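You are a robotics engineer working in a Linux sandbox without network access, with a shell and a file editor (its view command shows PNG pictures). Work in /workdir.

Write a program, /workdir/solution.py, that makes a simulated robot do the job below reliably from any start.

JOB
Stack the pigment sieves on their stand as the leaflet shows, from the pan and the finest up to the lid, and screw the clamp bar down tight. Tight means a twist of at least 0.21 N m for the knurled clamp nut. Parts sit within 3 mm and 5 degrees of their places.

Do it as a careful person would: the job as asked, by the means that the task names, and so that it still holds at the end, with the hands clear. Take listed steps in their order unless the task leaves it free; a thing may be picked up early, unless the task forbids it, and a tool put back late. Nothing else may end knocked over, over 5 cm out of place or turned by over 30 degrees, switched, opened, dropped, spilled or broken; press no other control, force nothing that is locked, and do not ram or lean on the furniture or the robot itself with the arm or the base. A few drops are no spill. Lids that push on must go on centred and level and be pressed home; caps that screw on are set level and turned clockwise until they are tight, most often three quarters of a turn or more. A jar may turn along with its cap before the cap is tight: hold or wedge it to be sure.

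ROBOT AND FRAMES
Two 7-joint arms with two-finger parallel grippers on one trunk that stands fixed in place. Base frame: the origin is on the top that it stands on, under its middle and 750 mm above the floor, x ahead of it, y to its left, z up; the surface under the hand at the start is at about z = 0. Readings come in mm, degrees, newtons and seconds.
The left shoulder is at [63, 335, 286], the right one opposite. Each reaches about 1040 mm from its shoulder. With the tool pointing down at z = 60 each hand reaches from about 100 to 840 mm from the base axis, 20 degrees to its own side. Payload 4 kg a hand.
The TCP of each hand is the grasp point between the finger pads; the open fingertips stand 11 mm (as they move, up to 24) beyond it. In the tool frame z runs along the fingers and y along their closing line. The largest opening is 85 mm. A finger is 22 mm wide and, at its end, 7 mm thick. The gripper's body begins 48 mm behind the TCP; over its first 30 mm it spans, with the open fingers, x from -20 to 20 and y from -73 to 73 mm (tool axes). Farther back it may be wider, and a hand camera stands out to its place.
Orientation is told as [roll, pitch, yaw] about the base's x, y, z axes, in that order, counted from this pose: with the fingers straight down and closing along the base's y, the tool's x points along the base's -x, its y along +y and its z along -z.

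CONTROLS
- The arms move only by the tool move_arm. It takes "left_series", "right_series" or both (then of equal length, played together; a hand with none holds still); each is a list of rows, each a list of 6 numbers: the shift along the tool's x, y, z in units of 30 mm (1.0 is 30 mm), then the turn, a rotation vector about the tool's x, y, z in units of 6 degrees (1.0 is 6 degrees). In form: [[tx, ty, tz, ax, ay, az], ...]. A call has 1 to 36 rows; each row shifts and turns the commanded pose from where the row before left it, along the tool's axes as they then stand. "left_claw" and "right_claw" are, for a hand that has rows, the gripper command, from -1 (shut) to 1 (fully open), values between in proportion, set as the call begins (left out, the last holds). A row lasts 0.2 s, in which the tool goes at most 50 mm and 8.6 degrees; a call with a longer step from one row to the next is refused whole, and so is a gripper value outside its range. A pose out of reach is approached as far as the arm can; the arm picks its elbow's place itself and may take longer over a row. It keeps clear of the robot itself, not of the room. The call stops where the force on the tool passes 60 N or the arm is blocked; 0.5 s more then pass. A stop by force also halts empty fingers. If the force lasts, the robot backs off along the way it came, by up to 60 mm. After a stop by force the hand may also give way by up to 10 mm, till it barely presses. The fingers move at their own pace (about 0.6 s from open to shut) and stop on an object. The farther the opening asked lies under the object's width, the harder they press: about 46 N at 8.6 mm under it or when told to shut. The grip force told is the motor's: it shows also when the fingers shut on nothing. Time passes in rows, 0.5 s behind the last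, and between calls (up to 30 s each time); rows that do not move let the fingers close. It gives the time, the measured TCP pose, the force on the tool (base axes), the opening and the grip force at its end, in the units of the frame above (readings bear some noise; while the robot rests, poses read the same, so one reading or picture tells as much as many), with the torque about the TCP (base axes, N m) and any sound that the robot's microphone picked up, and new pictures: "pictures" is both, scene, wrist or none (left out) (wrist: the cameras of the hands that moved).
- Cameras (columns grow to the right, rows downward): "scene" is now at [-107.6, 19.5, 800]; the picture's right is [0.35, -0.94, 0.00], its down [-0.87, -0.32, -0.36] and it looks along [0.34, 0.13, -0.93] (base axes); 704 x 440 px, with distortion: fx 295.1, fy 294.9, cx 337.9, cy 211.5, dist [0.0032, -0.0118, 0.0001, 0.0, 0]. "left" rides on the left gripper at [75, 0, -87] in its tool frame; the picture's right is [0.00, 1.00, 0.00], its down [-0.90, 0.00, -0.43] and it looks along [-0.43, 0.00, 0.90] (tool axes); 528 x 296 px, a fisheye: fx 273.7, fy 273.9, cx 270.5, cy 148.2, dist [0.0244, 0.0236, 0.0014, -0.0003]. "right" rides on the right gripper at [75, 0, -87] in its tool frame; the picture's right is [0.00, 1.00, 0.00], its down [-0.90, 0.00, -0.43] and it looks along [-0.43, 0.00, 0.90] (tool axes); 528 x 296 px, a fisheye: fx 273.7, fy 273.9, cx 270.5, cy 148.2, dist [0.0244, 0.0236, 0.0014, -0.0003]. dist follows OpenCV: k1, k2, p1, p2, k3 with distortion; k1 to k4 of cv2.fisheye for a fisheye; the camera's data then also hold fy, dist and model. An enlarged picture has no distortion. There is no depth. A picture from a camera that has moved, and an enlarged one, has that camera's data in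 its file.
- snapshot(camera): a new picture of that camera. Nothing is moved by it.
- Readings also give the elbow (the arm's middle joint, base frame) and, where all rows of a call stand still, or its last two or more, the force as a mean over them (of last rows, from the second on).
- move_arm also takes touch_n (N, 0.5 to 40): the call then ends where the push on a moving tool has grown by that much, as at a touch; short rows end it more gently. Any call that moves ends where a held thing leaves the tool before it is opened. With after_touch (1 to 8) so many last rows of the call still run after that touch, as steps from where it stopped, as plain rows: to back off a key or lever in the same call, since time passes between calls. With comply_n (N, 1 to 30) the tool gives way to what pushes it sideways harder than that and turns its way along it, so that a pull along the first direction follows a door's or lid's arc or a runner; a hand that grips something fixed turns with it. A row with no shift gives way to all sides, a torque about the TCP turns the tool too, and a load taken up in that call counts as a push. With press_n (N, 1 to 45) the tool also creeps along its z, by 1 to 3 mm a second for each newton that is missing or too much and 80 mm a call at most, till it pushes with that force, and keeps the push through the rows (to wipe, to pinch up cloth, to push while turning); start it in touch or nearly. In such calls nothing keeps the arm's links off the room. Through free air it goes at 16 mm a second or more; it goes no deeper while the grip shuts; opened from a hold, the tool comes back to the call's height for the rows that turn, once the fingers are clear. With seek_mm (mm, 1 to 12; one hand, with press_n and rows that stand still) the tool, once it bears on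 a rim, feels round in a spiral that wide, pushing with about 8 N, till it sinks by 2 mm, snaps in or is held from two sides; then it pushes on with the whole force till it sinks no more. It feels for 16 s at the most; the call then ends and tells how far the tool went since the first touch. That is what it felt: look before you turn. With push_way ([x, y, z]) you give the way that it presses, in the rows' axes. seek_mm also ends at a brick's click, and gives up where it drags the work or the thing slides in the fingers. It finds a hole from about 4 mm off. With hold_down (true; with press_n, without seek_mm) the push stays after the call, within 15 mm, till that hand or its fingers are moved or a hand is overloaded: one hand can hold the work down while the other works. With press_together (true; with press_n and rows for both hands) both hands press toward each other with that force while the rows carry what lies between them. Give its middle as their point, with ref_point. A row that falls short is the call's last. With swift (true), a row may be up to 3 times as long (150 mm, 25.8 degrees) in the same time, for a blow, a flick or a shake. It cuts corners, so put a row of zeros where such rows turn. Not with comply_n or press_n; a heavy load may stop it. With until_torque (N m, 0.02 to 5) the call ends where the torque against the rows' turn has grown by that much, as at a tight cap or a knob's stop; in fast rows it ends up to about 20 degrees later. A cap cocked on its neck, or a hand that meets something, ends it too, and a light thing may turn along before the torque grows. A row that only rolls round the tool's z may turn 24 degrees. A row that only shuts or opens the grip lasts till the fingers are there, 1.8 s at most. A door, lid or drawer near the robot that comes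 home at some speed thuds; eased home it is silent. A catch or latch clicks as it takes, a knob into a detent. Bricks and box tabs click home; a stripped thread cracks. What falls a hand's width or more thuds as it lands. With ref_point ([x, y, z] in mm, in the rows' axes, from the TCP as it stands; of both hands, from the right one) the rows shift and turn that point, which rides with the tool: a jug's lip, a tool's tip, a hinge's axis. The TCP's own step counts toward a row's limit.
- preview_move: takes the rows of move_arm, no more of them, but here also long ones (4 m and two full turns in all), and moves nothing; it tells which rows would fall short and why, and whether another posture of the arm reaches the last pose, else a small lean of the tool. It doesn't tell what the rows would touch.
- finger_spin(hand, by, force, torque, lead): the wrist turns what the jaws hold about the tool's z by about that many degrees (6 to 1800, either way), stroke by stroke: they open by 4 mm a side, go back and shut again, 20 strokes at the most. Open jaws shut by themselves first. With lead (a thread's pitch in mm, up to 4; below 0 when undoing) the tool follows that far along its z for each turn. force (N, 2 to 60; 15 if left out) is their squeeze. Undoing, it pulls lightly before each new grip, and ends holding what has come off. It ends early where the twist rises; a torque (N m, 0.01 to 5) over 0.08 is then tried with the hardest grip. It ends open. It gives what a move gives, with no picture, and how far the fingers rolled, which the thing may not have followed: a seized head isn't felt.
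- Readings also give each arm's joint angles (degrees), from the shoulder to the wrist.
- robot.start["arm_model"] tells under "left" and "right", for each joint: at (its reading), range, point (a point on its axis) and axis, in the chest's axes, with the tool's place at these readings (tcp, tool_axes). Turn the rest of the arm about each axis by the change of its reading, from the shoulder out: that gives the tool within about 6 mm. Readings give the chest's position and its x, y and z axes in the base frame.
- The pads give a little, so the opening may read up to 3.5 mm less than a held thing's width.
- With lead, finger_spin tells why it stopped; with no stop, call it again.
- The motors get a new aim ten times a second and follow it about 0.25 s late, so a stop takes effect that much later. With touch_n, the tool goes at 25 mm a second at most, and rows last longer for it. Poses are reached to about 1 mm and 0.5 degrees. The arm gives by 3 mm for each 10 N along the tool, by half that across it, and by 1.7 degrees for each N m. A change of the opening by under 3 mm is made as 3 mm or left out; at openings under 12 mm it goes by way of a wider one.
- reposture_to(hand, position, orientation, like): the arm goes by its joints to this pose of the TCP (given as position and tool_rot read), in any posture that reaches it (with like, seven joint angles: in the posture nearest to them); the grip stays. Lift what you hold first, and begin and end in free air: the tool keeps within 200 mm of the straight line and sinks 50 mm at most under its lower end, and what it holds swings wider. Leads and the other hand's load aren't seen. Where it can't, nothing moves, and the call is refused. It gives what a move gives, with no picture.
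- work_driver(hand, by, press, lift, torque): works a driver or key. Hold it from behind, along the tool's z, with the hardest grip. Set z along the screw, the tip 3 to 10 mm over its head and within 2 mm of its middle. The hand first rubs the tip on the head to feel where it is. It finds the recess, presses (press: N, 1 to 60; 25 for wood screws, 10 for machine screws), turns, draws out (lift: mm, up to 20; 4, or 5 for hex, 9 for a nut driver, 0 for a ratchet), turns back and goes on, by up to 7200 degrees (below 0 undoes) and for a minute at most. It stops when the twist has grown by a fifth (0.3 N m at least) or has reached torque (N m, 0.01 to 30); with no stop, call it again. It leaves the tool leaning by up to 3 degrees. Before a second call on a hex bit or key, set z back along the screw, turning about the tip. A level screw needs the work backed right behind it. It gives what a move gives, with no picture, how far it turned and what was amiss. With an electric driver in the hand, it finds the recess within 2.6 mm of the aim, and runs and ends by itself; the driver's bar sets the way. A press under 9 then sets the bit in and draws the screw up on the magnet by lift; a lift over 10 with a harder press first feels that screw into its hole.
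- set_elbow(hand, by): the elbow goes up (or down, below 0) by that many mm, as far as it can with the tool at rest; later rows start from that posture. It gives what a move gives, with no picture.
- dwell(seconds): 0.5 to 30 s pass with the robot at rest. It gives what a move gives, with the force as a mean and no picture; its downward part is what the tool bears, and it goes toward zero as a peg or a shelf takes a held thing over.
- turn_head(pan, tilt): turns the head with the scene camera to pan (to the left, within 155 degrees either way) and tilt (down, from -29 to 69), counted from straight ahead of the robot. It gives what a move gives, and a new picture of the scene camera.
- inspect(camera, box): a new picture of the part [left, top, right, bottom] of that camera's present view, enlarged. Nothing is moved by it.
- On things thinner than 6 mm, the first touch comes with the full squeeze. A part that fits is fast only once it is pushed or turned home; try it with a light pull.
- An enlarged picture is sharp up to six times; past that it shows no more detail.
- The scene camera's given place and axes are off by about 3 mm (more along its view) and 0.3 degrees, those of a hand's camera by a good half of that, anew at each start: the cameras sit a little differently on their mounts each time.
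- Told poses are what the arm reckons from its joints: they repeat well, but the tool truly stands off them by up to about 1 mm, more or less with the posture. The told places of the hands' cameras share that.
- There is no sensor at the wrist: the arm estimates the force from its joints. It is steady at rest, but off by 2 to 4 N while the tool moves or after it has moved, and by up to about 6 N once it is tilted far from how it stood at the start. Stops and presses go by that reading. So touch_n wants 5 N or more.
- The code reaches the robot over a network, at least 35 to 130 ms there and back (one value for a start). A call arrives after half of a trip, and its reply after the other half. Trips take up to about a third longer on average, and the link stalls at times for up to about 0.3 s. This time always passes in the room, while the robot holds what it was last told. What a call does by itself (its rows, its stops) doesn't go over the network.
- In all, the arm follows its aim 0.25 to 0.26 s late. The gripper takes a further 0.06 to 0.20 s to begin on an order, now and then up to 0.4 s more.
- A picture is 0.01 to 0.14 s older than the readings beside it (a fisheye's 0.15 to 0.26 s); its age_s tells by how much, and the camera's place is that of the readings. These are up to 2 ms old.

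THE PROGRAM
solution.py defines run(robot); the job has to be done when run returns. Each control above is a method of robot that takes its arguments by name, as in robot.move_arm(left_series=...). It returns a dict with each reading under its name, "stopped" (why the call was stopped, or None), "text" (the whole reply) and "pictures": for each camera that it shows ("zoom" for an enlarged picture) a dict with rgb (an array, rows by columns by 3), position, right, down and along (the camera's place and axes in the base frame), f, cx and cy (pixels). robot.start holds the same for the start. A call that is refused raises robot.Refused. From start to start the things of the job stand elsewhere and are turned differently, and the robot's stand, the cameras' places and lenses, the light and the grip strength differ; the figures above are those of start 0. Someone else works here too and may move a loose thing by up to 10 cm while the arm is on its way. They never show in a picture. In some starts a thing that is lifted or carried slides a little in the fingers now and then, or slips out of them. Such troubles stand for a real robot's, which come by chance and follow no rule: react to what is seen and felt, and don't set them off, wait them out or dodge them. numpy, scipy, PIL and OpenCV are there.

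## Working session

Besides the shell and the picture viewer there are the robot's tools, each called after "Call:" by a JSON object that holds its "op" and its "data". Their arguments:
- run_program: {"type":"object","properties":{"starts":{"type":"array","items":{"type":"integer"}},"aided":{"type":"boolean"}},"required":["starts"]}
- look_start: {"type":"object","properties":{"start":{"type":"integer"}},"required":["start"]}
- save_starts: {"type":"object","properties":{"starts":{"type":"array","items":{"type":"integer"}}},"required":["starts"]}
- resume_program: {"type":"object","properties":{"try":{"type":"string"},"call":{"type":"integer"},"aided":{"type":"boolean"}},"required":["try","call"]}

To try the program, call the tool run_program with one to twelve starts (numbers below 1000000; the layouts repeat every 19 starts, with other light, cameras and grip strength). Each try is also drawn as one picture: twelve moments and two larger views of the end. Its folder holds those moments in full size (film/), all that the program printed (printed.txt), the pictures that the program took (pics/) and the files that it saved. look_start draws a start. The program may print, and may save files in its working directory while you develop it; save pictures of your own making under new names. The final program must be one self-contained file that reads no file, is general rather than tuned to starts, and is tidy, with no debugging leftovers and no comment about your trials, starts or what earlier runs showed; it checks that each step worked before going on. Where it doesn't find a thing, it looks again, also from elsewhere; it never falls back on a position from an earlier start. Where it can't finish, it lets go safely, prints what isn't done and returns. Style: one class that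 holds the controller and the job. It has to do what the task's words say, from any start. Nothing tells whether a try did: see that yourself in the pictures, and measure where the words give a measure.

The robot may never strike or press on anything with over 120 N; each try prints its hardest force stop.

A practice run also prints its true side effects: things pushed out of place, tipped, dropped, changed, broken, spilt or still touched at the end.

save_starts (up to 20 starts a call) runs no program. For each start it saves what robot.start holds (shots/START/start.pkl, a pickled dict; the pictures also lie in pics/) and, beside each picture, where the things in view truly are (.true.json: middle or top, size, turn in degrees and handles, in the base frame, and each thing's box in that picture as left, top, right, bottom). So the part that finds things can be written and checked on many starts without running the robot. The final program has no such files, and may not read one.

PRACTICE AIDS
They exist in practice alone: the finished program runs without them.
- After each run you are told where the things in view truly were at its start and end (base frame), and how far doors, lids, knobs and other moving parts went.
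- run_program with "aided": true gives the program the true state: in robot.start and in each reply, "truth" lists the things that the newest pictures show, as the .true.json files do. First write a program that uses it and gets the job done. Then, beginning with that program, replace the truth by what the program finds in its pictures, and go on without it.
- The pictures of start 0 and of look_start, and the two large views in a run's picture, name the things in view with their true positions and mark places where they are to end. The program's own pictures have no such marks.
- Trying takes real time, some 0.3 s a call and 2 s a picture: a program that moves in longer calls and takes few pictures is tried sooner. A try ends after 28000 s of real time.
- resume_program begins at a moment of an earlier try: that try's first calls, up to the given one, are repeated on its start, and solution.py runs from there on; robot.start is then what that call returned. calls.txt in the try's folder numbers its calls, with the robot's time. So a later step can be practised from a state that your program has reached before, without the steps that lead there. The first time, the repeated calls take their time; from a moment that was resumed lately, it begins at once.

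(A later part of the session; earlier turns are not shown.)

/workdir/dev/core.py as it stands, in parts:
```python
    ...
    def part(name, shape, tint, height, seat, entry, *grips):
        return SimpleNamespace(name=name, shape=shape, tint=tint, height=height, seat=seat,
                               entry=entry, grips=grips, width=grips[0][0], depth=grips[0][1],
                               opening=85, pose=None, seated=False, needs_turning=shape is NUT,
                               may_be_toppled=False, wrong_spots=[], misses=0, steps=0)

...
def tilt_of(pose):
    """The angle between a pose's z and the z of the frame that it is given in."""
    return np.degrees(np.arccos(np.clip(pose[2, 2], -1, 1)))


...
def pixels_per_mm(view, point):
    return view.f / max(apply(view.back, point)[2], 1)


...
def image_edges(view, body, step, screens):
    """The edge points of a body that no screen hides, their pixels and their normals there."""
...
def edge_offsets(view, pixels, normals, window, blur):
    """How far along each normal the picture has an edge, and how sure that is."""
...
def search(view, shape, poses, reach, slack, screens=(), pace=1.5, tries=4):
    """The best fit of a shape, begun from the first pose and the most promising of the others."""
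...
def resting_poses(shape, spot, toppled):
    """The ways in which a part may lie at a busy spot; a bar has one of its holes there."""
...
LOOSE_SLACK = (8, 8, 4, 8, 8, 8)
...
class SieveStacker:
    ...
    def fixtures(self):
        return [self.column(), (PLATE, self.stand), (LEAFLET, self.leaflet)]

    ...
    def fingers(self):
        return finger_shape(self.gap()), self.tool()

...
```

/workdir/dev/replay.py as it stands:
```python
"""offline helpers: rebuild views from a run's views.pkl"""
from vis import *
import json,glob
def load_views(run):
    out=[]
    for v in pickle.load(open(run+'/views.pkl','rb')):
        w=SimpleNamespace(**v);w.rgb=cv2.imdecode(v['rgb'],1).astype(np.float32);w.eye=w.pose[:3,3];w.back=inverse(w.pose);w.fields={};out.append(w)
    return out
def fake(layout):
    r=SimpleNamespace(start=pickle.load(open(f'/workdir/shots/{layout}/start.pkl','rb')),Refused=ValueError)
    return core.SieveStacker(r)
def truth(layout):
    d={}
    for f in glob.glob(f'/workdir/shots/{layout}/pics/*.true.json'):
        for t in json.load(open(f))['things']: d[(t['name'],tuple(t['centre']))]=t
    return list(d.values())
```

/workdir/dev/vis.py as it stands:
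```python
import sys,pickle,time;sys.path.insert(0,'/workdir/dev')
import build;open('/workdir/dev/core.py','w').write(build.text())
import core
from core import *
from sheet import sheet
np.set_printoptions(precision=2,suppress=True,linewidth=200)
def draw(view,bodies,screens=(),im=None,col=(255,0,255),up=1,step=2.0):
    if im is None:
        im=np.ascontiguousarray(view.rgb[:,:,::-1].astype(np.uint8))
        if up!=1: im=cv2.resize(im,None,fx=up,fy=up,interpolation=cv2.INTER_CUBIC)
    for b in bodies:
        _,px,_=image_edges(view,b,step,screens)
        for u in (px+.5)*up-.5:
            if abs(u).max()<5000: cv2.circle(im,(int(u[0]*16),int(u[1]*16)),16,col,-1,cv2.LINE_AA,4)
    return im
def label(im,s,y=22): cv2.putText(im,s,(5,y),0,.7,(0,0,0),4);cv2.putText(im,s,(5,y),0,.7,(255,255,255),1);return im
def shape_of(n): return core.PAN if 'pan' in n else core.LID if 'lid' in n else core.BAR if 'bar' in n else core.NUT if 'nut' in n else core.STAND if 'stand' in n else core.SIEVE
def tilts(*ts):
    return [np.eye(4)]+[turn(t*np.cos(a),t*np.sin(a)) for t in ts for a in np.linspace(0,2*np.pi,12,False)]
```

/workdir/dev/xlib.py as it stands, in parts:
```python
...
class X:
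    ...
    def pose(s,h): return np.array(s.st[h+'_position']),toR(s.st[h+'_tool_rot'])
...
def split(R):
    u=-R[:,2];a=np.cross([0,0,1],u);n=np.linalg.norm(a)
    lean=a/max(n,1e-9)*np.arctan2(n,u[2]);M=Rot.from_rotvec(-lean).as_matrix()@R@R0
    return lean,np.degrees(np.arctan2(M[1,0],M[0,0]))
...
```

View /workdir/v/a.png

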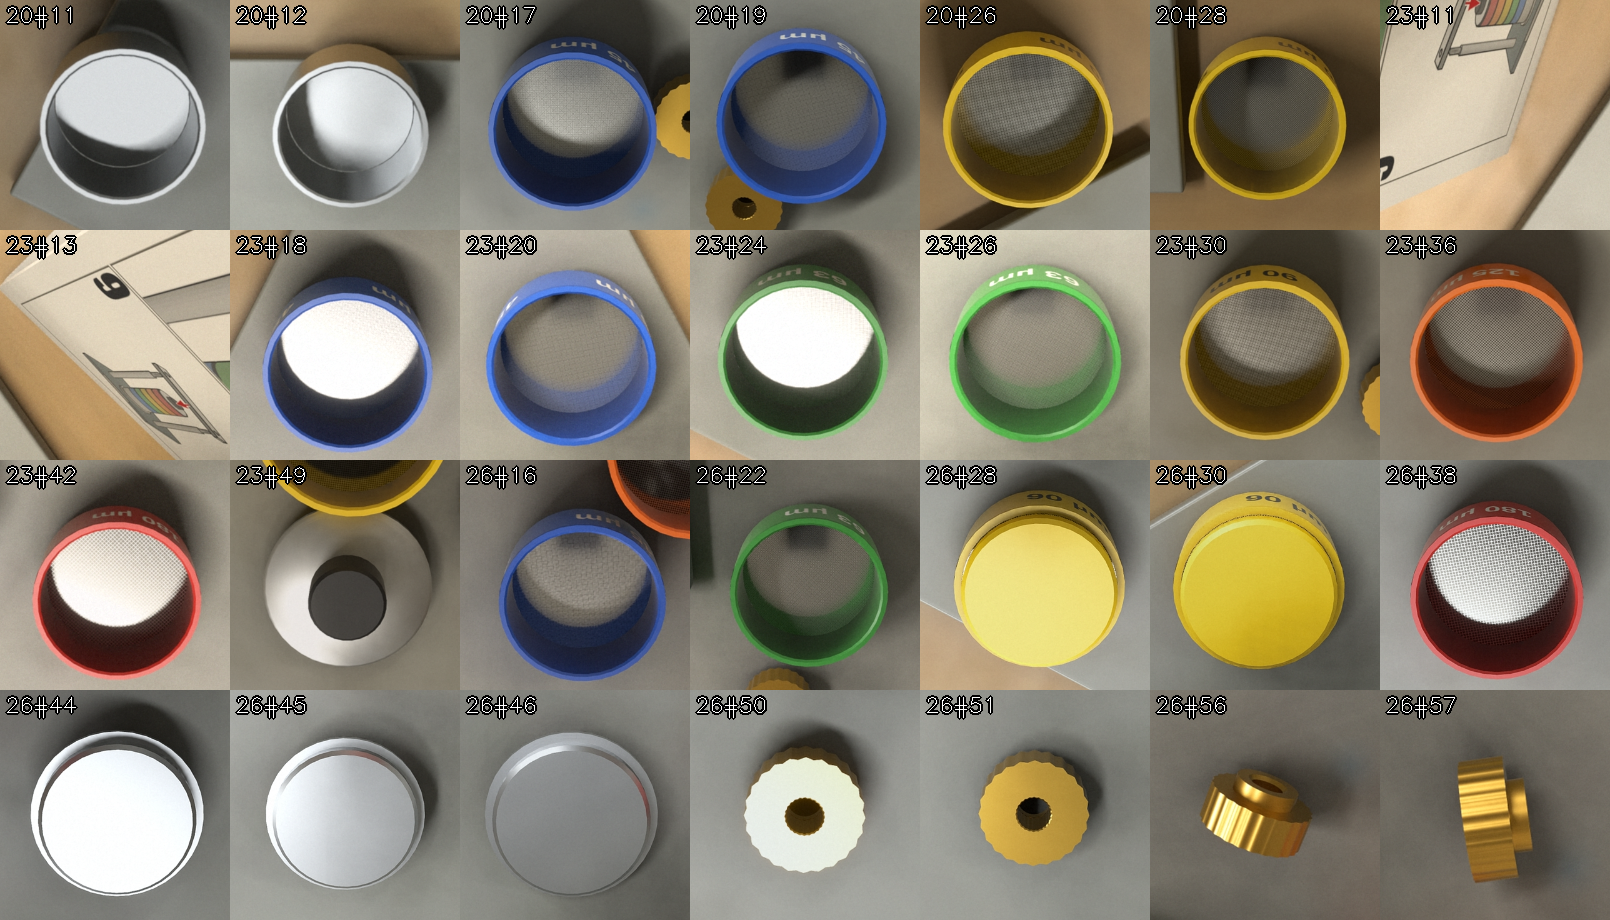

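```bash
cd /workdir/dev && cat > ev.py <<'X'
from replay import *
# (run, n, part index, true position, class) class: U upright, O overturned, L lying (with the axis pointing away from the camera = boss seen)
CASES=[('021_start20',n,k,p,c) for ns,k,p,c in (((11,12,13),0,(476,253,27),'U'),((17,18,19),1,(396,-284,25),'U'),((26,27,28),3,(227,-443,14),'U')) for n in ns]
CASES+=[('021_start23',n,k,p,c) for ns,k,p,c in (((18,19,20),1,(460,289,25),'U'),((24,25,26),2,(265,356,25),'U'),((36,37,38),4,(301,-186,25),'U'),((42,43,44),5,(384,277,25),'U'),((49,50,51),6,(409,-135,22),'U')) for n in ns]
CASES+=[('021_start26',n,k,p,c) for ns,k,p,c in (((16,17),1,(414,-96,25),'U'),((22,23),2,(281,21,25),'U'),((28,29,30),3,(338,478,25),'O'),((38,39,40),5,(437,327,25),'U'),((44,45,46),6,(358,358,22),'O'),((50,51,52),8,(269,436,18),'U'),((56,57,58),8,(346,-36,25),'L')) for n in ns]
CASES+=[('018_start40',n,4,(674,-190,21),'U') for n in (39,40,41,42,43,44)]
CASES+=[('020_start47',n,9,(340,271,14),'L') for n in (65,66)]+[('020_start19',n,9,(148,-247,14),'L') for n in (78,79)]+[('020_start19',n,9,(186,-254,12),'U') for n in (75,76,77)]+[('020_start40',n,9,(596,274,18),'U') for n in (76,77,78,79)]
CASES+=[('021_start23',n,0,(544,190,27),'-') for n in (11,12,13)]
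_V={}
def get(run,n):
    if run not in _V: _V.clear();_V[run]=load_views('../runs/'+run)
    v=[v for v in _V[run] if v.n==n][-1];j=fake(int(run.split('start')[1])%19)
    j.stand,j.board,j.leaflet=v.stand,v.board,v.leaflet;j.hand=v.cam
    for p in j.parts: p.seated=p.name in v.seated
    j.tool=lambda h=None:v.tool;j.gap=lambda:v.gap;j.look=lambda *a:v
    return j,v
X
python3 - <<'X'
from ev import *
def evidence(view, body, screens):
    scale = pixels_per_mm(view, body[1][:3, 3])
    points, pixels, normals = image_edges(view, body, 1.0, screens)
    window=max(0.4*scale,1.0)
    offsets, sure = edge_offsets(view, pixels, normals, window, window / 3)
    cells=np.rint((pixels+offsets[:,None]*normals)/(1.5*scale))
    order=np.argsort(-sure);first=order[np.unique(cells[order],axis=0,return_index=True)[1]]
    return sure[first].sum(),len(first)
for run,n,k,p,c in CASES:
    j,v=get(run,n);part=j.parts[k];scr=[*j.fixtures(),j.fingers()]
    poses=resting_poses(part.shape,(p[0],p[1],11 if p[2]>16 else 0),True);s=''
    for lo,hi in ((-1,60),(60,120),(120,181)):
        f=search(v,part.shape,[q for q in poses if lo<tilt_of(q)<=hi],22,LOOSE_SLACK,scr,tries=4)
        e,m=evidence(v,(part.shape,f.pose),scr)
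        s+=f' | {f.score:.2f} t{tilt_of(f.pose):3.0f} dz{f.pose[2,3]-p[2]:3.0f} e{e:4.0f} m{m:4d} {e-0.3*m:4.0f}'
    print(run[-2:],n,part.name[:4],c,s)
X
```

```text
20 11 pan U  | 0.81 t  0 dz  1 e 289 m 342  186 | 0.33 t 60 dz  5 e 116 m 342   13 | 0.69 t166 dz  2 e 148 m 248   74
20 12 pan U  | 0.79 t  0 dz  0 e 291 m 356  184 | 0.31 t 62 dz  8 e  89 m 281    5 | 0.62 t165 dz  1 e 128 m 246   54
20 13 pan U  | 0.68 t  0 dz  1 e 234 m 347  130 | 0.25 t 90 dz 13 e  50 m 213  -14 | 0.55 t179 dz  4 e 153 m 292   66
20 17 blue U  | 0.78 t  1 dz  1 e 292 m 352  187 | 0.36 t 62 dz  6 e 127 m 329   28 | 0.68 t177 dz  5 e 183 m 276  101
20 18 blue U  | 0.83 t  1 dz  1 e 294 m 337  193 | 0.36 t 61 dz  9 e 123 m 339   21 | 0.69 t177 dz  3 e 188 m 272  106
20 19 blue U  | 0.86 t  1 dz  0 e 301 m 337  200 | 0.34 t 59 dz  4 e 115 m 334   14 | 0.67 t165 dz  7 e 148 m 233   79
20 26 yell U  | 0.80 t  0 dz  2 e 294 m 339  193 | 0.39 t 61 dz  2 e 130 m 328   32 | 0.69 t166 dz  8 e 162 m 244   89
20 27 yell U  | 0.79 t  0 dz  2 e 287 m 336  186 | 0.38 t 63 dz  5 e 124 m 321   27 | 0.71 t166 dz  9 e 160 m 234   90
20 28 yell U  | 0.83 t  1 dz  2 e 303 m 343  200 | 0.34 t 61 dz  6 e 124 m 349   19 | 0.69 t165 dz  8 e 161 m 237   89
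23 18 blue U  | 0.72 t  1 dz  1 e 266 m 338  164 | 0.35 t 61 dz -2 e 118 m 333   18 | 0.68 t177 dz  5 e 184 m 267  104
23 19 blue U  | 0.85 t  1 dz  0 e 295 m 337  194 | 0.39 t 58 dz  2 e 136 m 337   35 | 0.70 t178 dz  3 e 190 m 272  109
23 20 blue U  | 0.86 t  1 dz  0 e 287 m 324  190 | 0.37 t 61 dz  8 e 122 m 333   22 | 0.65 t177 dz  4 e 169 m 269   88
23 24 gree U  | 0.68 t  1 dz -0 e 261 m 353  155 | 0.55 t 62 dz  8 e  61 m 173   10 | 0.66 t177 dz  3 e 186 m 273  104
23 25 gree U  | 0.80 t  1 dz -0 e 279 m 337  177 | 0.36 t 61 dz 12 e 128 m 347   24 | 0.70 t178 dz  3 e 189 m 275  106
23 26 gree U  | 0.82 t  1 dz  0 e 281 m 330  182 | 0.39 t 60 dz  4 e 135 m 336   34 | 0.65 t178 dz  3 e 179 m 277   96
23 36 oran U  | 0.76 t  0 dz  1 e 294 m 351  189 | 0.45 t 61 dz -1 e 153 m 328   54 | 0.69 t166 dz  7 e 175 m 256   98
23 37 oran U  | 0.80 t  0 dz  1 e 287 m 333  187 | 0.46 t 61 dz  0 e 157 m 332   57 | 0.67 t178 dz  3 e 196 m 285  110
23 38 oran U  | 0.79 t  1 dz  0 e 298 m 342  196 | 0.44 t 59 dz  1 e 148 m 334   48 | 0.72 t162 dz  7 e 164 m 240   92
23 42 red  U  | 0.68 t  1 dz  0 e 266 m 351  161 | 0.33 t 64 dz 10 e 106 m 339    4 | 0.69 t178 dz  3 e 189 m 271  107
23 43 red  U  | 0.77 t  1 dz -0 e 290 m 350  185 | 0.41 t 64 dz 16 e 141 m 335   41 | 0.70 t178 dz  3 e 191 m 281  106
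23 44 red  U  | 0.78 t  1 dz  0 e 307 m 359  199 | 0.44 t 63 dz  8 e 152 m 336   51 | 0.67 t164 dz  6 e 160 m 248   85
23 49 lid U  | 0.77 t  0 dz -1 e 161 m 212   97 | 0.39 t 49 dz -0 e  71 m 208    9 | 0.42 t169 dz -1 e 101 m 232   32
23 50 lid U  | 0.85 t  0 dz -1 e 177 m 207  115 | 0.25 t 62 dz  6 e  54 m 233  -16 | 0.48 t161 dz  4 e 112 m 246   39
23 51 lid U  | 0.85 t  1 dz -1 e 171 m 197  112 | 0.31 t 63 dz  6 e  77 m 233    7 | 0.45 t171 dz  4 e 114 m 238   42
26 16 blue U  | 0.84 t  1 dz  1 e 297 m 340  195 | 0.42 t 62 dz -1 e 139 m 323   42 | 0.68 t167 dz  6 e 172 m 258   95
26 17 blue U  | 0.84 t  1 dz  1 e 304 m 350  199 | 0.33 t 60 dz  4 e 114 m 335   14 | 0.65 t177 dz  2 e 183 m 266  103
26 22 gree U  | 0.81 t  1 dz  1 e 289 m 343  186 | 0.40 t 60 dz  3 e 135 m 345   31 | 0.66 t178 dz  3 e 186 m 279  102
26 23 gree U  | 0.82 t  1 dz  1 e 285 m 336  184 | 0.37 t 59 dz  4 e 131 m 341   29 | 0.61 t162 dz  8 e 148 m 242   75
26 28 yell O  | 0.58 t  0 dz -6 e 217 m 350  112 | 0.51 t 42 dz  4 e 149 m 342   47 | 0.84 t180 dz  0 e 245 m 278  162
26 29 yell O  | 0.57 t 27 dz 10 e 172 m 339   70 | 0.32 t 52 dz  4 e 110 m 355    4 | 0.64 t172 dz  4 e 170 m 262   92
26 30 yell O  | 0.56 t  0 dz -5 e 212 m 353  106 | 0.30 t 64 dz  2 e 103 m 341    0 | 0.83 t179 dz  0 e 250 m 292  162
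26 38 red  U  | 0.76 t  0 dz  0 e 277 m 337  176 | 0.46 t 61 dz -0 e 169 m 343   66 | 0.70 t167 dz  7 e 177 m 249  102
26 39 red  U  | 0.77 t  1 dz  0 e 283 m 342  181 | 0.45 t 60 dz  4 e 145 m 332   46 | 0.70 t178 dz  2 e 196 m 279  112
26 40 red  U  | 0.78 t  0 dz  0 e 296 m 342  193 | 0.47 t 62 dz  6 e 171 m 327   73 | 0.71 t178 dz  3 e 191 m 271  110
26 44 lid O  | 0.60 t 41 dz  7 e 111 m 203   50 | 0.51 t 51 dz  6 e  96 m 222   29 | 0.82 t175 dz  2 e 208 m 244  135
26 45 lid O  | 0.58 t  4 dz  5 e 105 m 203   44 | 0.51 t 46 dz  2 e  95 m 217   30 | 0.77 t178 dz -1 e 191 m 241  119
26 46 lid O  | 0.54 t  4 dz  5 e  99 m 202   39 | 0.41 t 51 dz  7 e  87 m 223   20 | 0.71 t178 dz -0 e 169 m 229  101
26 50 firs U  | 0.63 t  1 dz -0 e  77 m 116   42 | 0.31 t 90 dz  7 e  19 m  83   -6 | 0.50 t161 dz  2 e  48 m 126   10
26 51 firs U  | 0.63 t  1 dz  0 e  77 m 111   44 | 0.17 t 89 dz  8 e  25 m 115  -10 | 0.46 t161 dz  1 e  54 m 130   15
26 52 firs U  | 0.66 t  1 dz  1 e  78 m 116   43 | 0.31 t 83 dz  1 e  32 m 105    0 | 0.49 t161 dz  2 e  49 m 127   11
26 56 firs L  | 0.48 t 47 dz -3 e  50 m 101   20 | 0.71 t 90 dz  1 e  94 m 119   58 | 0.24 t128 dz -0 e  40 m 144   -3
26 57 firs L  | 0.24 t 18 dz -5 e  20 m  97   -9 | 0.80 t 89 dz  0 e  64 m  71   42 | 0.23 t132 dz -0 e  38 m 166  -11
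26 58 firs L  | 0.34 t 30 dz -5 e  37 m 114    3 | 0.76 t 90 dz  0 e  86 m 103   55 | 0.21 t130 dz  0 e  40 m 162   -9
40 39 oran U  | 0.74 t 16 dz -0 e 277 m 331  178 | 0.39 t 64 dz 10 e 146 m 336   45 | 0.82 t162 dz  6 e 216 m 258  138
40 40 oran U  | 0.80 t 15 dz -0 e 295 m 347  191 | 0.38 t 61 dz 20 e 119 m 288   33 | 0.82 t166 dz  6 e 221 m 276  138
40 41 oran U  | 0.81 t 16 dz -0 e 282 m 331  183 | 0.44 t 60 dz 14 e 135 m 332   36 | 0.63 t168 dz  4 e 178 m 297   89
40 42 oran U  | 0.81 t 16 dz -0 e 277 m 324  180 | 0.38 t 64 dz 13 e 139 m 344   36 | 0.87 t162 dz  5 e 198 m 230  129
40 43 oran U  | 0.49 t 25 dz  5 e 164 m 345   60 | 0.37 t 65 dz 19 e 132 m 317   37 | 0.56 t169 dz  9 e 145 m 245   71
40 44 oran U  | 0.58 t 13 dz  0 e 210 m 350  105 | 0.40 t 64 dz 15 e 136 m 314   41 | 0.61 t172 dz  2 e 176 m 279   92
47 65 seco L  | 0.44 t 10 dz -2 e  56 m 118   20 | 0.70 t 90 dz -1 e  76 m  99   46 | 0.39 t164 dz -4 e  63 m 146   19
47 66 seco L  | 0.44 t  5 dz -7 e  49 m 113   15 | 0.65 t 90 dz -1 e  72 m 107   40 | 0.64 t133 dz -2 e  33 m  70   12
19 78 seco L  | 0.44 t 45 dz -3 e  45 m 112   12 | 0.61 t 90 dz  0 e  70 m 107   38 | 0.44 t128 dz -1 e  63 m 128   25
19 79 seco L  | 0.51 t 59 dz -2 e  47 m  99   17 | 0.65 t 93 dz  1 e 106 m 161   58 | 0.44 t126 dz -1 e  71 m 154   25
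19 75 seco U  | 0.72 t 41 dz -0 e  79 m  98   50 | 0.40 t 96 dz  1 e  43 m 107   11 | 0.45 t139 dz  3 e  63 m 128   25
19 76 seco U  | 0.66 t 41 dz  1 e  77 m 103   46 | 0.35 t 87 dz  0 e  37 m 106    5 | 0.37 t135 dz -1 e  48 m  99   18
19 77 seco U  | 0.45 t 48 dz  1 e  37 m  71   15 | 0.30 t 83 dz  1 e  44 m 131    4 | 0.51 t133 dz -3 e  44 m  80   20
40 76 seco U  | 0.66 t 20 dz -2 e  45 m  78   22 | 0.30 t 84 dz  1 e  27 m  98   -2 | 0.53 t160 dz  0 e  55 m 126   17
40 77 seco U  | 0.70 t  0 dz -1 e  79 m 107   47 | 0.46 t 81 dz  5 e  53 m 113   19 | 0.36 t151 dz  5 e  57 m 148   13
40 78 seco U  | 0.65 t  0 dz -1 e  79 m 112   45 | 0.28 t 84 dz  0 e  28 m 108   -4 | 0.57 t160 dz  0 e  53 m 129   14
40 79 seco U  | 0.67 t  1 dz -1 e  80 m 115   46 | 0.36 t 82 dz -1 e  42 m 111    8 | 0.45 t180 dz  3 e  79 m 174   27
23 11 pan -  | 0.00 t  0 dz -2 e  13 m 193  -45 | 0.44 t 69 dz 15 e  91 m 225   24 | 0.00 t140 dz 14 e  28 m 246  -46
23 12 pan -  | 0.25 t 40 dz  8 e  58 m 220   -8 | 0.53 t 69 dz 11 e  33 m  70   12 | 0.00 t140 dz 14 e  13 m 137  -28
23 13 pan -  | 0.27 t 43 dz 19 e  72 m 261   -7 | 0.51 t 70 dz 16 e  59 m 167    9 | 0.26 t166 dz 12 e  39 m 149   -5
```

```bash
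cd /workdir && cat dev/cfg.json && wc -l src/*.py && cat src/a_head.py src/b_geom.py
```

```text
{"hook":"flip.py","views":1,"stop":1,"flip":[[0,76],[1,76],[2,40],[3,76],[4,76],[5,76],[6,76],[8,76],[9,40]]}
   93 src/a_head.py
  264 src/b_geom.py
  227 src/c_vision.py
  708 src/d_robot.py
 1292 total
"""Stack the pigment sieves on their stand and screw the clamp bar down.

Lengths are in mm and angles in degrees. A pose is a 4 x 4 matrix in the base frame. A shape is
a tuple of tubes and boxes, and a body is a pair of a shape and a pose. The same shapes serve to
find things by their edges in the pictures and to keep the hands clear of them.
"""
from collections import namedtuple
from contextlib import suppress
from functools import lru_cache
from types import SimpleNamespace

import cv2
import numpy as np
from scipy.ndimage import map_coordinates, maximum_filter
from scipy.optimize import least_squares
from scipy.spatial.transform import Rotation

# ------------------------------------------------------------------------------------ shapes

Solid = namedtuple("Solid", "round a b low high x y")
Fit = namedtuple("Fit", "score pose")


def tube(outer, inner, low, high, x=0.0, y=0.0):
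    return Solid(True, outer, inner, low, high, x, y)


def box(half_x, half_y, low, high, x=0.0, y=0.0):
    return Solid(False, half_x, half_y, low, high, x, y)


POST_X = 60.0
SIEVE = (tube(27, 24.4, -7.6, 14), tube(24.2, 0, -12, -7.6))
PAN = (tube(27, 24.5, -9.5, 16), tube(24.2, 0, -14, -9.3))
LID = (tube(11.8, 0, -2.5, 10.4), tube(27, 0, -4.8, -2.5), tube(24, 0, -9.7, -4.8))
BAR = (box(75.7, 11.8, -5.8, 6), tube(4.55, 0, 6, 6, -POST_X), tube(4.55, 0, 6, 6, POST_X))
NUT = (tube(13.8, 4.2, -3, 7), tube(8, 4.2, -7, -3))
STUDS = (tube(4, 0, 184, 208, -POST_X), tube(4, 0, 184, 208, POST_X))
STAND = (tube(31.2, 24.9, 25, 31), tube(6.5, 0, 25, 184, -POST_X), tube(6.5, 0, 25, 184, POST_X), *STUDS)
PLATE = (box(85, 55, 11, 25),)
BOARD = (box(360, 150, 0, 11),)
LEAFLET = (box(210, 96, 0, 2), box(210, 1, 2, 265, 0, -93))
LEAFLET_LEAN = np.array([[1, 0, 0, 0], [0, 1, 0.577, 0], [0, 0, 1, 0], [0, 0, 0, 1]])
TABLE = (box(2000, 2000, -100, 0),)
CLUTTER = (box(2000, 2000, -100, 45),)

# A tint is a hue, how far the hue may be off, and the least and most saturation.
STEEL = (0, 180, 0.0, 0.28)
BRASS = (39, 11, 0.5, 1.0)
SIEVE_TINTS = {"blue 45": (227, 20, 0.3, 1.0), "green 63": (118, 35, 0.28, 1.0),
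               "yellow 90": (46, 12, 0.47, 1.0), "orange 125": (20, 10, 0.5, 1.0),
               "red 180": (1, 11, 0.4, 1.0)}


def make_parts():
    """The parts in the leaflet's order.

    Each has its height, the place of its middle on the stand, how far above that place it first
    meets the stand, and a grip for when it is upright and one for when it is overturned. A grip is
    the width between the fingers and how deep they reach down the sides.
    """
    def part(name, shape, tint, height, seat, entry, *grips):
        return SimpleNamespace(name=name, shape=shape, tint=tint, height=height, seat=seat,
                               entry=entry, grips=grips, width=grips[0][0], depth=grips[0][1],
                               opening=85, pose=None, seated=False, needs_turning=shape is NUT,
                               may_be_toppled=False, wrong_spots=[], misses=0, steps=0)

    return ([part("pan", PAN, STEEL, 32, shift(z=40.8), 6, (54, 14), (54, 17))]
            + [part(f"{name} um sieve", SIEVE, tint, 28, shift(z=64.7 + 21.9 * level), 6, (54, 13), (54, 17))
               for level, (name, tint) in enumerate(SIEVE_TINTS.items())]
            + [part("lid", LID, STEEL, 22, shift(z=171.3), 6, (24, 10), (54, 15)),
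               part("clamp bar", BAR, STEEL, 12, shift(z=190), 26, (24, 8.5), (24, 8.5))]
            + [part(f"{name} clamp nut", NUT, BRASS, 14, shift(x=x, z=210), 7, (28, 9), (28, 11))
               for name, x in (("first", -POST_X), ("second", POST_X))])


def tip_of(gap):
    """How far the fingertips stand beyond the TCP at this opening."""
    return np.sqrt(57.15 ** 2 - (gap / 2 - 5.1) ** 2) - 32.2


def finger_shape(gap):
    half, tip = round(gap) / 2, tip_of(round(gap))
    spread = (64 - 0.78 * half) / 2
    return tuple(solid for side in (-1, 1) for solid in (
        box(11, 3.75, tip - 38, tip, y=side * (half + 3.75)),
        box(11, 7.25, tip - 50, tip - 8, y=side * (half + 7.25)),
        box(14, spread, -92, tip - 40, y=side * (half + 2 + spread))))


WRIST_SHAPE = (box(20, 43, -100, -45), tube(37.5, 0, -190, -100), tube(48, 0, -350, -190),
               box(12.5, 17, -117, -80, x=-42.5), box(31, 13, -112, -80, x=67),
               box(21, 46, -160, -138, x=58))

# ---------------------------------------------------------------------------------- geometry


def shift(x=0.0, y=0.0, z=0.0):
    pose = np.eye(4)
    pose[:3, 3] = x, y, z
    return pose


def turn(x=0.0, y=0.0, z=0.0):
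    """The turn by this rotation vector."""
    pose = np.eye(4)
    pose[:3, :3] = Rotation.from_rotvec([x, y, z], degrees=True).as_matrix()
    return pose


def inverse(pose):
    return np.linalg.inv(pose)


def apply(pose, points):
    return np.asarray(points, float) @ pose[:3, :3].T + pose[:3, 3]


def moved_to(pose, position):
    return shift(*(position - pose[:3, 3])) @ pose


def rotation_vector(pose):
    return Rotation.from_matrix(pose[:3, :3]).as_rotvec(degrees=True)


def tilt_of(pose):
    """The angle between a pose's z and the z of the frame that it is given in."""
    return np.degrees(np.arccos(np.clip(pose[2, 2], -1, 1)))


def heading(vector):
    return np.degrees(np.arctan2(vector[1], vector[0]))


def levelled(pose):
    return shift(*pose[:2, 3]) @ turn(z=heading(pose[:, 0]))


def wrapped(angle):
    return (angle + 180) % 360 - 180


def hidden(points, eye, body, margin):
    """Which points the body, grown by the margin, hides from the eye."""
    shape, pose = body
    back = inverse(pose)
    origin = apply(back, eye)
    rays = apply(back, points) - origin
    rays[np.abs(rays) < 1e-6] = 1e-6
    hit = np.zeros(len(points), bool)
    for solid in shape:
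        centre = np.array([solid.x, solid.y, (solid.low + solid.high) / 2]) - origin
        half = np.array([solid.a, solid.a if solid.round else solid.b,
                         (solid.high - solid.low) / 2]) + margin
        middle, spread = centre / rays, half / np.abs(rays)
        enter = np.maximum((middle - spread).max(1), 0)
        leave = np.minimum((middle + spread).min(1), 1)
        through = enter < leave
        if solid.round:
            flat = rays[:, :2]
            nearest = np.clip(flat @ centre[:2] / (flat ** 2).sum(1), enter, leave)
            radii = np.linalg.norm(np.stack([nearest, enter, leave])[..., None] * flat - centre[:2],
                                   axis=2)
            through &= (radii[0] < solid.a + margin) & (radii.max(0) > solid.b - margin * (solid.b > 0))
        hit |= through
    return hit


def segment(start, end, step):
    """Points along a straight edge, each with the edge's direction."""
    start, way = np.array(start, float), np.subtract(end, start)
    length = np.linalg.norm(way)
    count = int(round(length / step))
    shares = (np.arange(count)[:, None] + 0.5) / max(count, 1)
    return np.hstack([start + shares * way, np.tile(way / max(length, 1e-9), (count, 1))])


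@lru_cache(maxsize=None)
def creases(shape, step):
    """Points along the rims and edges of a shape, each with the edge's direction."""
    edges = []
    for solid in shape:
        centre = np.array([solid.x, solid.y, 0, 0, 0, 0])
        for z in (solid.low, solid.high):
            if solid.round:
                for radius in filter(None, (solid.a, solid.b)):
                    angles = np.linspace(0, 2 * np.pi, max(12, int(6.3 * radius / step)), False)
                    cos, sin = np.cos(angles), np.sin(angles)
                    edges.append(centre + np.c_[radius * cos, radius * sin, z + 0 * cos,
                                                -sin, cos, 0 * cos])
            else:
                corners = [(solid.a, solid.b), (-solid.a, solid.b), (-solid.a, -solid.b),
                           (solid.a, -solid.b)]
                for this, other in zip(corners, corners[1:] + corners[:1]):
                    edges.append(centre + segment((*this, z), (*other, z), step))
                    edges.append(centre + segment((*this, solid.low), (*this, z), step))
    return np.vstack(edges)


def outline(body, eye, step):
    """Points and directions of the edges and contours that a body shows to the eye."""
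    shape, pose = body
    local_eye = apply(inverse(pose), eye)
    edges = [creases(shape, step)]
    for solid in shape:
        toward = local_eye[:2] - (solid.x, solid.y)
        distance = np.linalg.norm(toward)
        if solid.round and distance > solid.a:
            for side in (-1, 1):
                angle = np.arctan2(toward[1], toward[0]) + side * np.arccos(solid.a / distance)
                spot = solid.x + solid.a * np.cos(angle), solid.y + solid.a * np.sin(angle)
                pace = step / np.sin(np.arctan2(distance, abs(local_eye[2] - solid.high)))
                edges.append(segment((*spot, solid.low), (*spot, solid.high), pace))
    edges = np.vstack(edges)
    points = apply(pose, edges[:, :3])
    shown = ~hidden(points, eye, body, -0.1)
    return points[shown], edges[shown, 3:] @ pose[:3, :3].T


def distance_to(body, points):
    """How far the nearest point is from a body's filled solids; below 0 where it is inside."""
    shape, pose = body
    local = apply(inverse(pose), points)
    nearest = np.inf
    for solid in shape:
        x, y = np.abs(local[..., 0] - solid.x), np.abs(local[..., 1] - solid.y)
        across = np.hypot(x, y) - solid.a if solid.round else np.maximum(x - solid.a, y - solid.b)
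        along = np.maximum(solid.low - local[..., 2], local[..., 2] - solid.high)
        apart = np.where((across > 0) & (along > 0), np.hypot(across, along), np.maximum(across, along))
        nearest = min(nearest, apart.min())
    return nearest


@lru_cache(maxsize=None)
def skin(shape):
    """Points all over the faces of a shape, close enough that no post slips between them."""
    points = []
    for solid in shape:
        levels = np.linspace(solid.low, solid.high, 2 + int((solid.high - solid.low) / 12))
        half_y = solid.a if solid.round else solid.b
        x, y = (grid.ravel() for grid in np.meshgrid(np.linspace(-1, 1, 2 + int(solid.a / 5)),
                                                     np.linspace(-1, 1, 2 + int(half_y / 5))))
        ring = np.maximum(np.abs(x), np.abs(y))
        squeeze = ring / (np.hypot(x, y) + 1e-9) if solid.round else 1
        flat = np.c_[solid.x + solid.a * x * squeeze, solid.y + half_y * y * squeeze]
        for z in levels:
            layer = flat if z in (solid.low, solid.high) else flat[ring > 0.999]
            points.append(np.c_[layer, np.full(len(layer), z)])
    return np.vstack(points)


def clearances(points, poses, obstacles):
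    """For each obstacle, how near these points come to it as they ride through the poses."""
    swept = np.vstack([apply(pose, points) for pose in poses])
    return np.array([distance_to(body, swept) for body in obstacles])


def stacked(parts):
    """The stand with these parts in their places, as one shape."""
    return STAND + tuple(solid._replace(low=solid.low + part.seat[2, 3],
                                        high=solid.high + part.seat[2, 3],
                                        x=solid.x + part.seat[0, 3])
                         for part in parts for solid in part.shape)


def overlap(body, other):
    return min(distance_to(body, other[1][:3, 3]), distance_to(other, body[1][:3, 3])) < 6


# ------------------------------------------------------------------------------- tool poses

DOWN = turn(y=180)
WRIST = (0, 0, -309.5)


def lean_and_yaw(pose):
    """A tool pose's turn, as a turn about the vertical and then a lean (a rotation vector)."""
    axis = np.cross((0, 0, 1), -pose[:3, 2])
    lean = axis / (np.linalg.norm(axis) + 1e-12) * tilt_of(pose @ DOWN)
    return lean, heading((turn(*-lean) @ pose @ DOWN)[:, 0])


def bearing(shoulder, pose):
    return heading(apply(pose, WRIST) - shoulder)


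def twist_of(shoulder, pose):
    """How far the wrist is rolled from its middle, where the camera points away from the shoulder."""
    return wrapped(lean_and_yaw(pose)[1] - 180 - bearing(shoulder, pose))


def in_reach(shoulder, pose, spare=0.0):
    return 264 + spare < np.linalg.norm(apply(pose, WRIST) - shoulder) < 724 - spare


def between(shoulder, start, goal, shares):
    """Tool poses on the straight way to the goal, rolling the way that the wrist allows."""
    (lean, yaw), goal_lean = lean_and_yaw(start), lean_and_yaw(goal)[0]
    roll = (twist_of(shoulder, goal) - twist_of(shoulder, start)
            + wrapped(bearing(shoulder, goal) - bearing(shoulder, start)))
    return [shift(*(start + share * (goal - start))[:3, 3]) @ turn(*(lean + share * (goal_lean - lean)))
            @ turn(z=yaw + share * roll) @ DOWN for share in shares]


def way(shoulder, start, goal, stride, swing=7.5):
    """The poses from start to goal, no more than a stride and a swing apart."""
    nudged = between(shoulder, start, goal, [0.01])[0]
    angle = 100 * np.linalg.norm(rotation_vector(inverse(start) @ nudged))
    count = int(max(np.linalg.norm((goal - start)[:3, 3]) / stride, angle / swing)) + 1
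    return between(shoulder, start, goal, np.linspace(0, 1, count + 1))


def rows_through(poses):
    steps = [inverse(here) @ there for here, there in zip(poses, poses[1:])]
    return [np.r_[step[:3, 3] / 30, rotation_vector(step) / 6].tolist() for step in steps]


def grasp_pose(part, end, pitch):
    """The tool's pose as it grips a part from its end, pitched about the line between the fingers.

    The pads take the part nearer to their lower corner the more they are pitched. A part that lies
    on its side is gripped a little under its axis.
    """
    sin, cos = np.abs([np.sin(np.radians(pitch)), np.cos(np.radians(pitch))])
    pitched = DOWN @ turn(y=-pitch)
    if tilt_of(end) > 55:
        corner = 7 * np.clip(-(end @ pitched)[2, 0] / 0.6, -1, 1)
        depth, beyond = part.depth / 2, part.depth / 2 * cos + 5 * sin
    else:
        corner = 8 * np.clip(pitch / 40, -1, 1)
        depth, beyond = part.depth - (11 - abs(corner)) * sin, 0
    return end @ shift(z=part.height / 2 - depth) @ pitched @ shift(-corner, 0, beyond - tip_of(part.width))


def in_line(tool, grasp):
    """Whether the tool comes to the grasp by going along its own axis, give or take a little."""
    error = inverse(tool) @ grasp
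    return np.hypot(*error[:2, 3]) < 25 and np.trace(error[:3, :3]) > 1 + 2 * np.cos(np.radians(12))


def pitch_in(held):
    """How far a held part is turned from upright, about the line between the fingers."""
    return np.degrees(np.arctan2(-held[0, 2], -held[2, 2]))


def aligned(part, pose, seat):
    """The part's pose on the seat that takes the least turning from this pose."""
    yaw = lean_and_yaw(inverse(seat) @ pose @ DOWN)[1]
    return seat @ turn(z=180 * round(yaw / 180) if part.shape is BAR else yaw)


def sits_on(part, pose, seat):
    error = inverse(seat) @ pose
    height, tilt = (4, 12) if part.shape is NUT else (2.4, 4)
    askew = part.shape is BAR and abs(error[1, 0]) > 0.05
    return np.hypot(*error[:2, 3]) < 2.8 and abs(error[2, 3]) < height and tilt_of(error) < tilt and not askew
```

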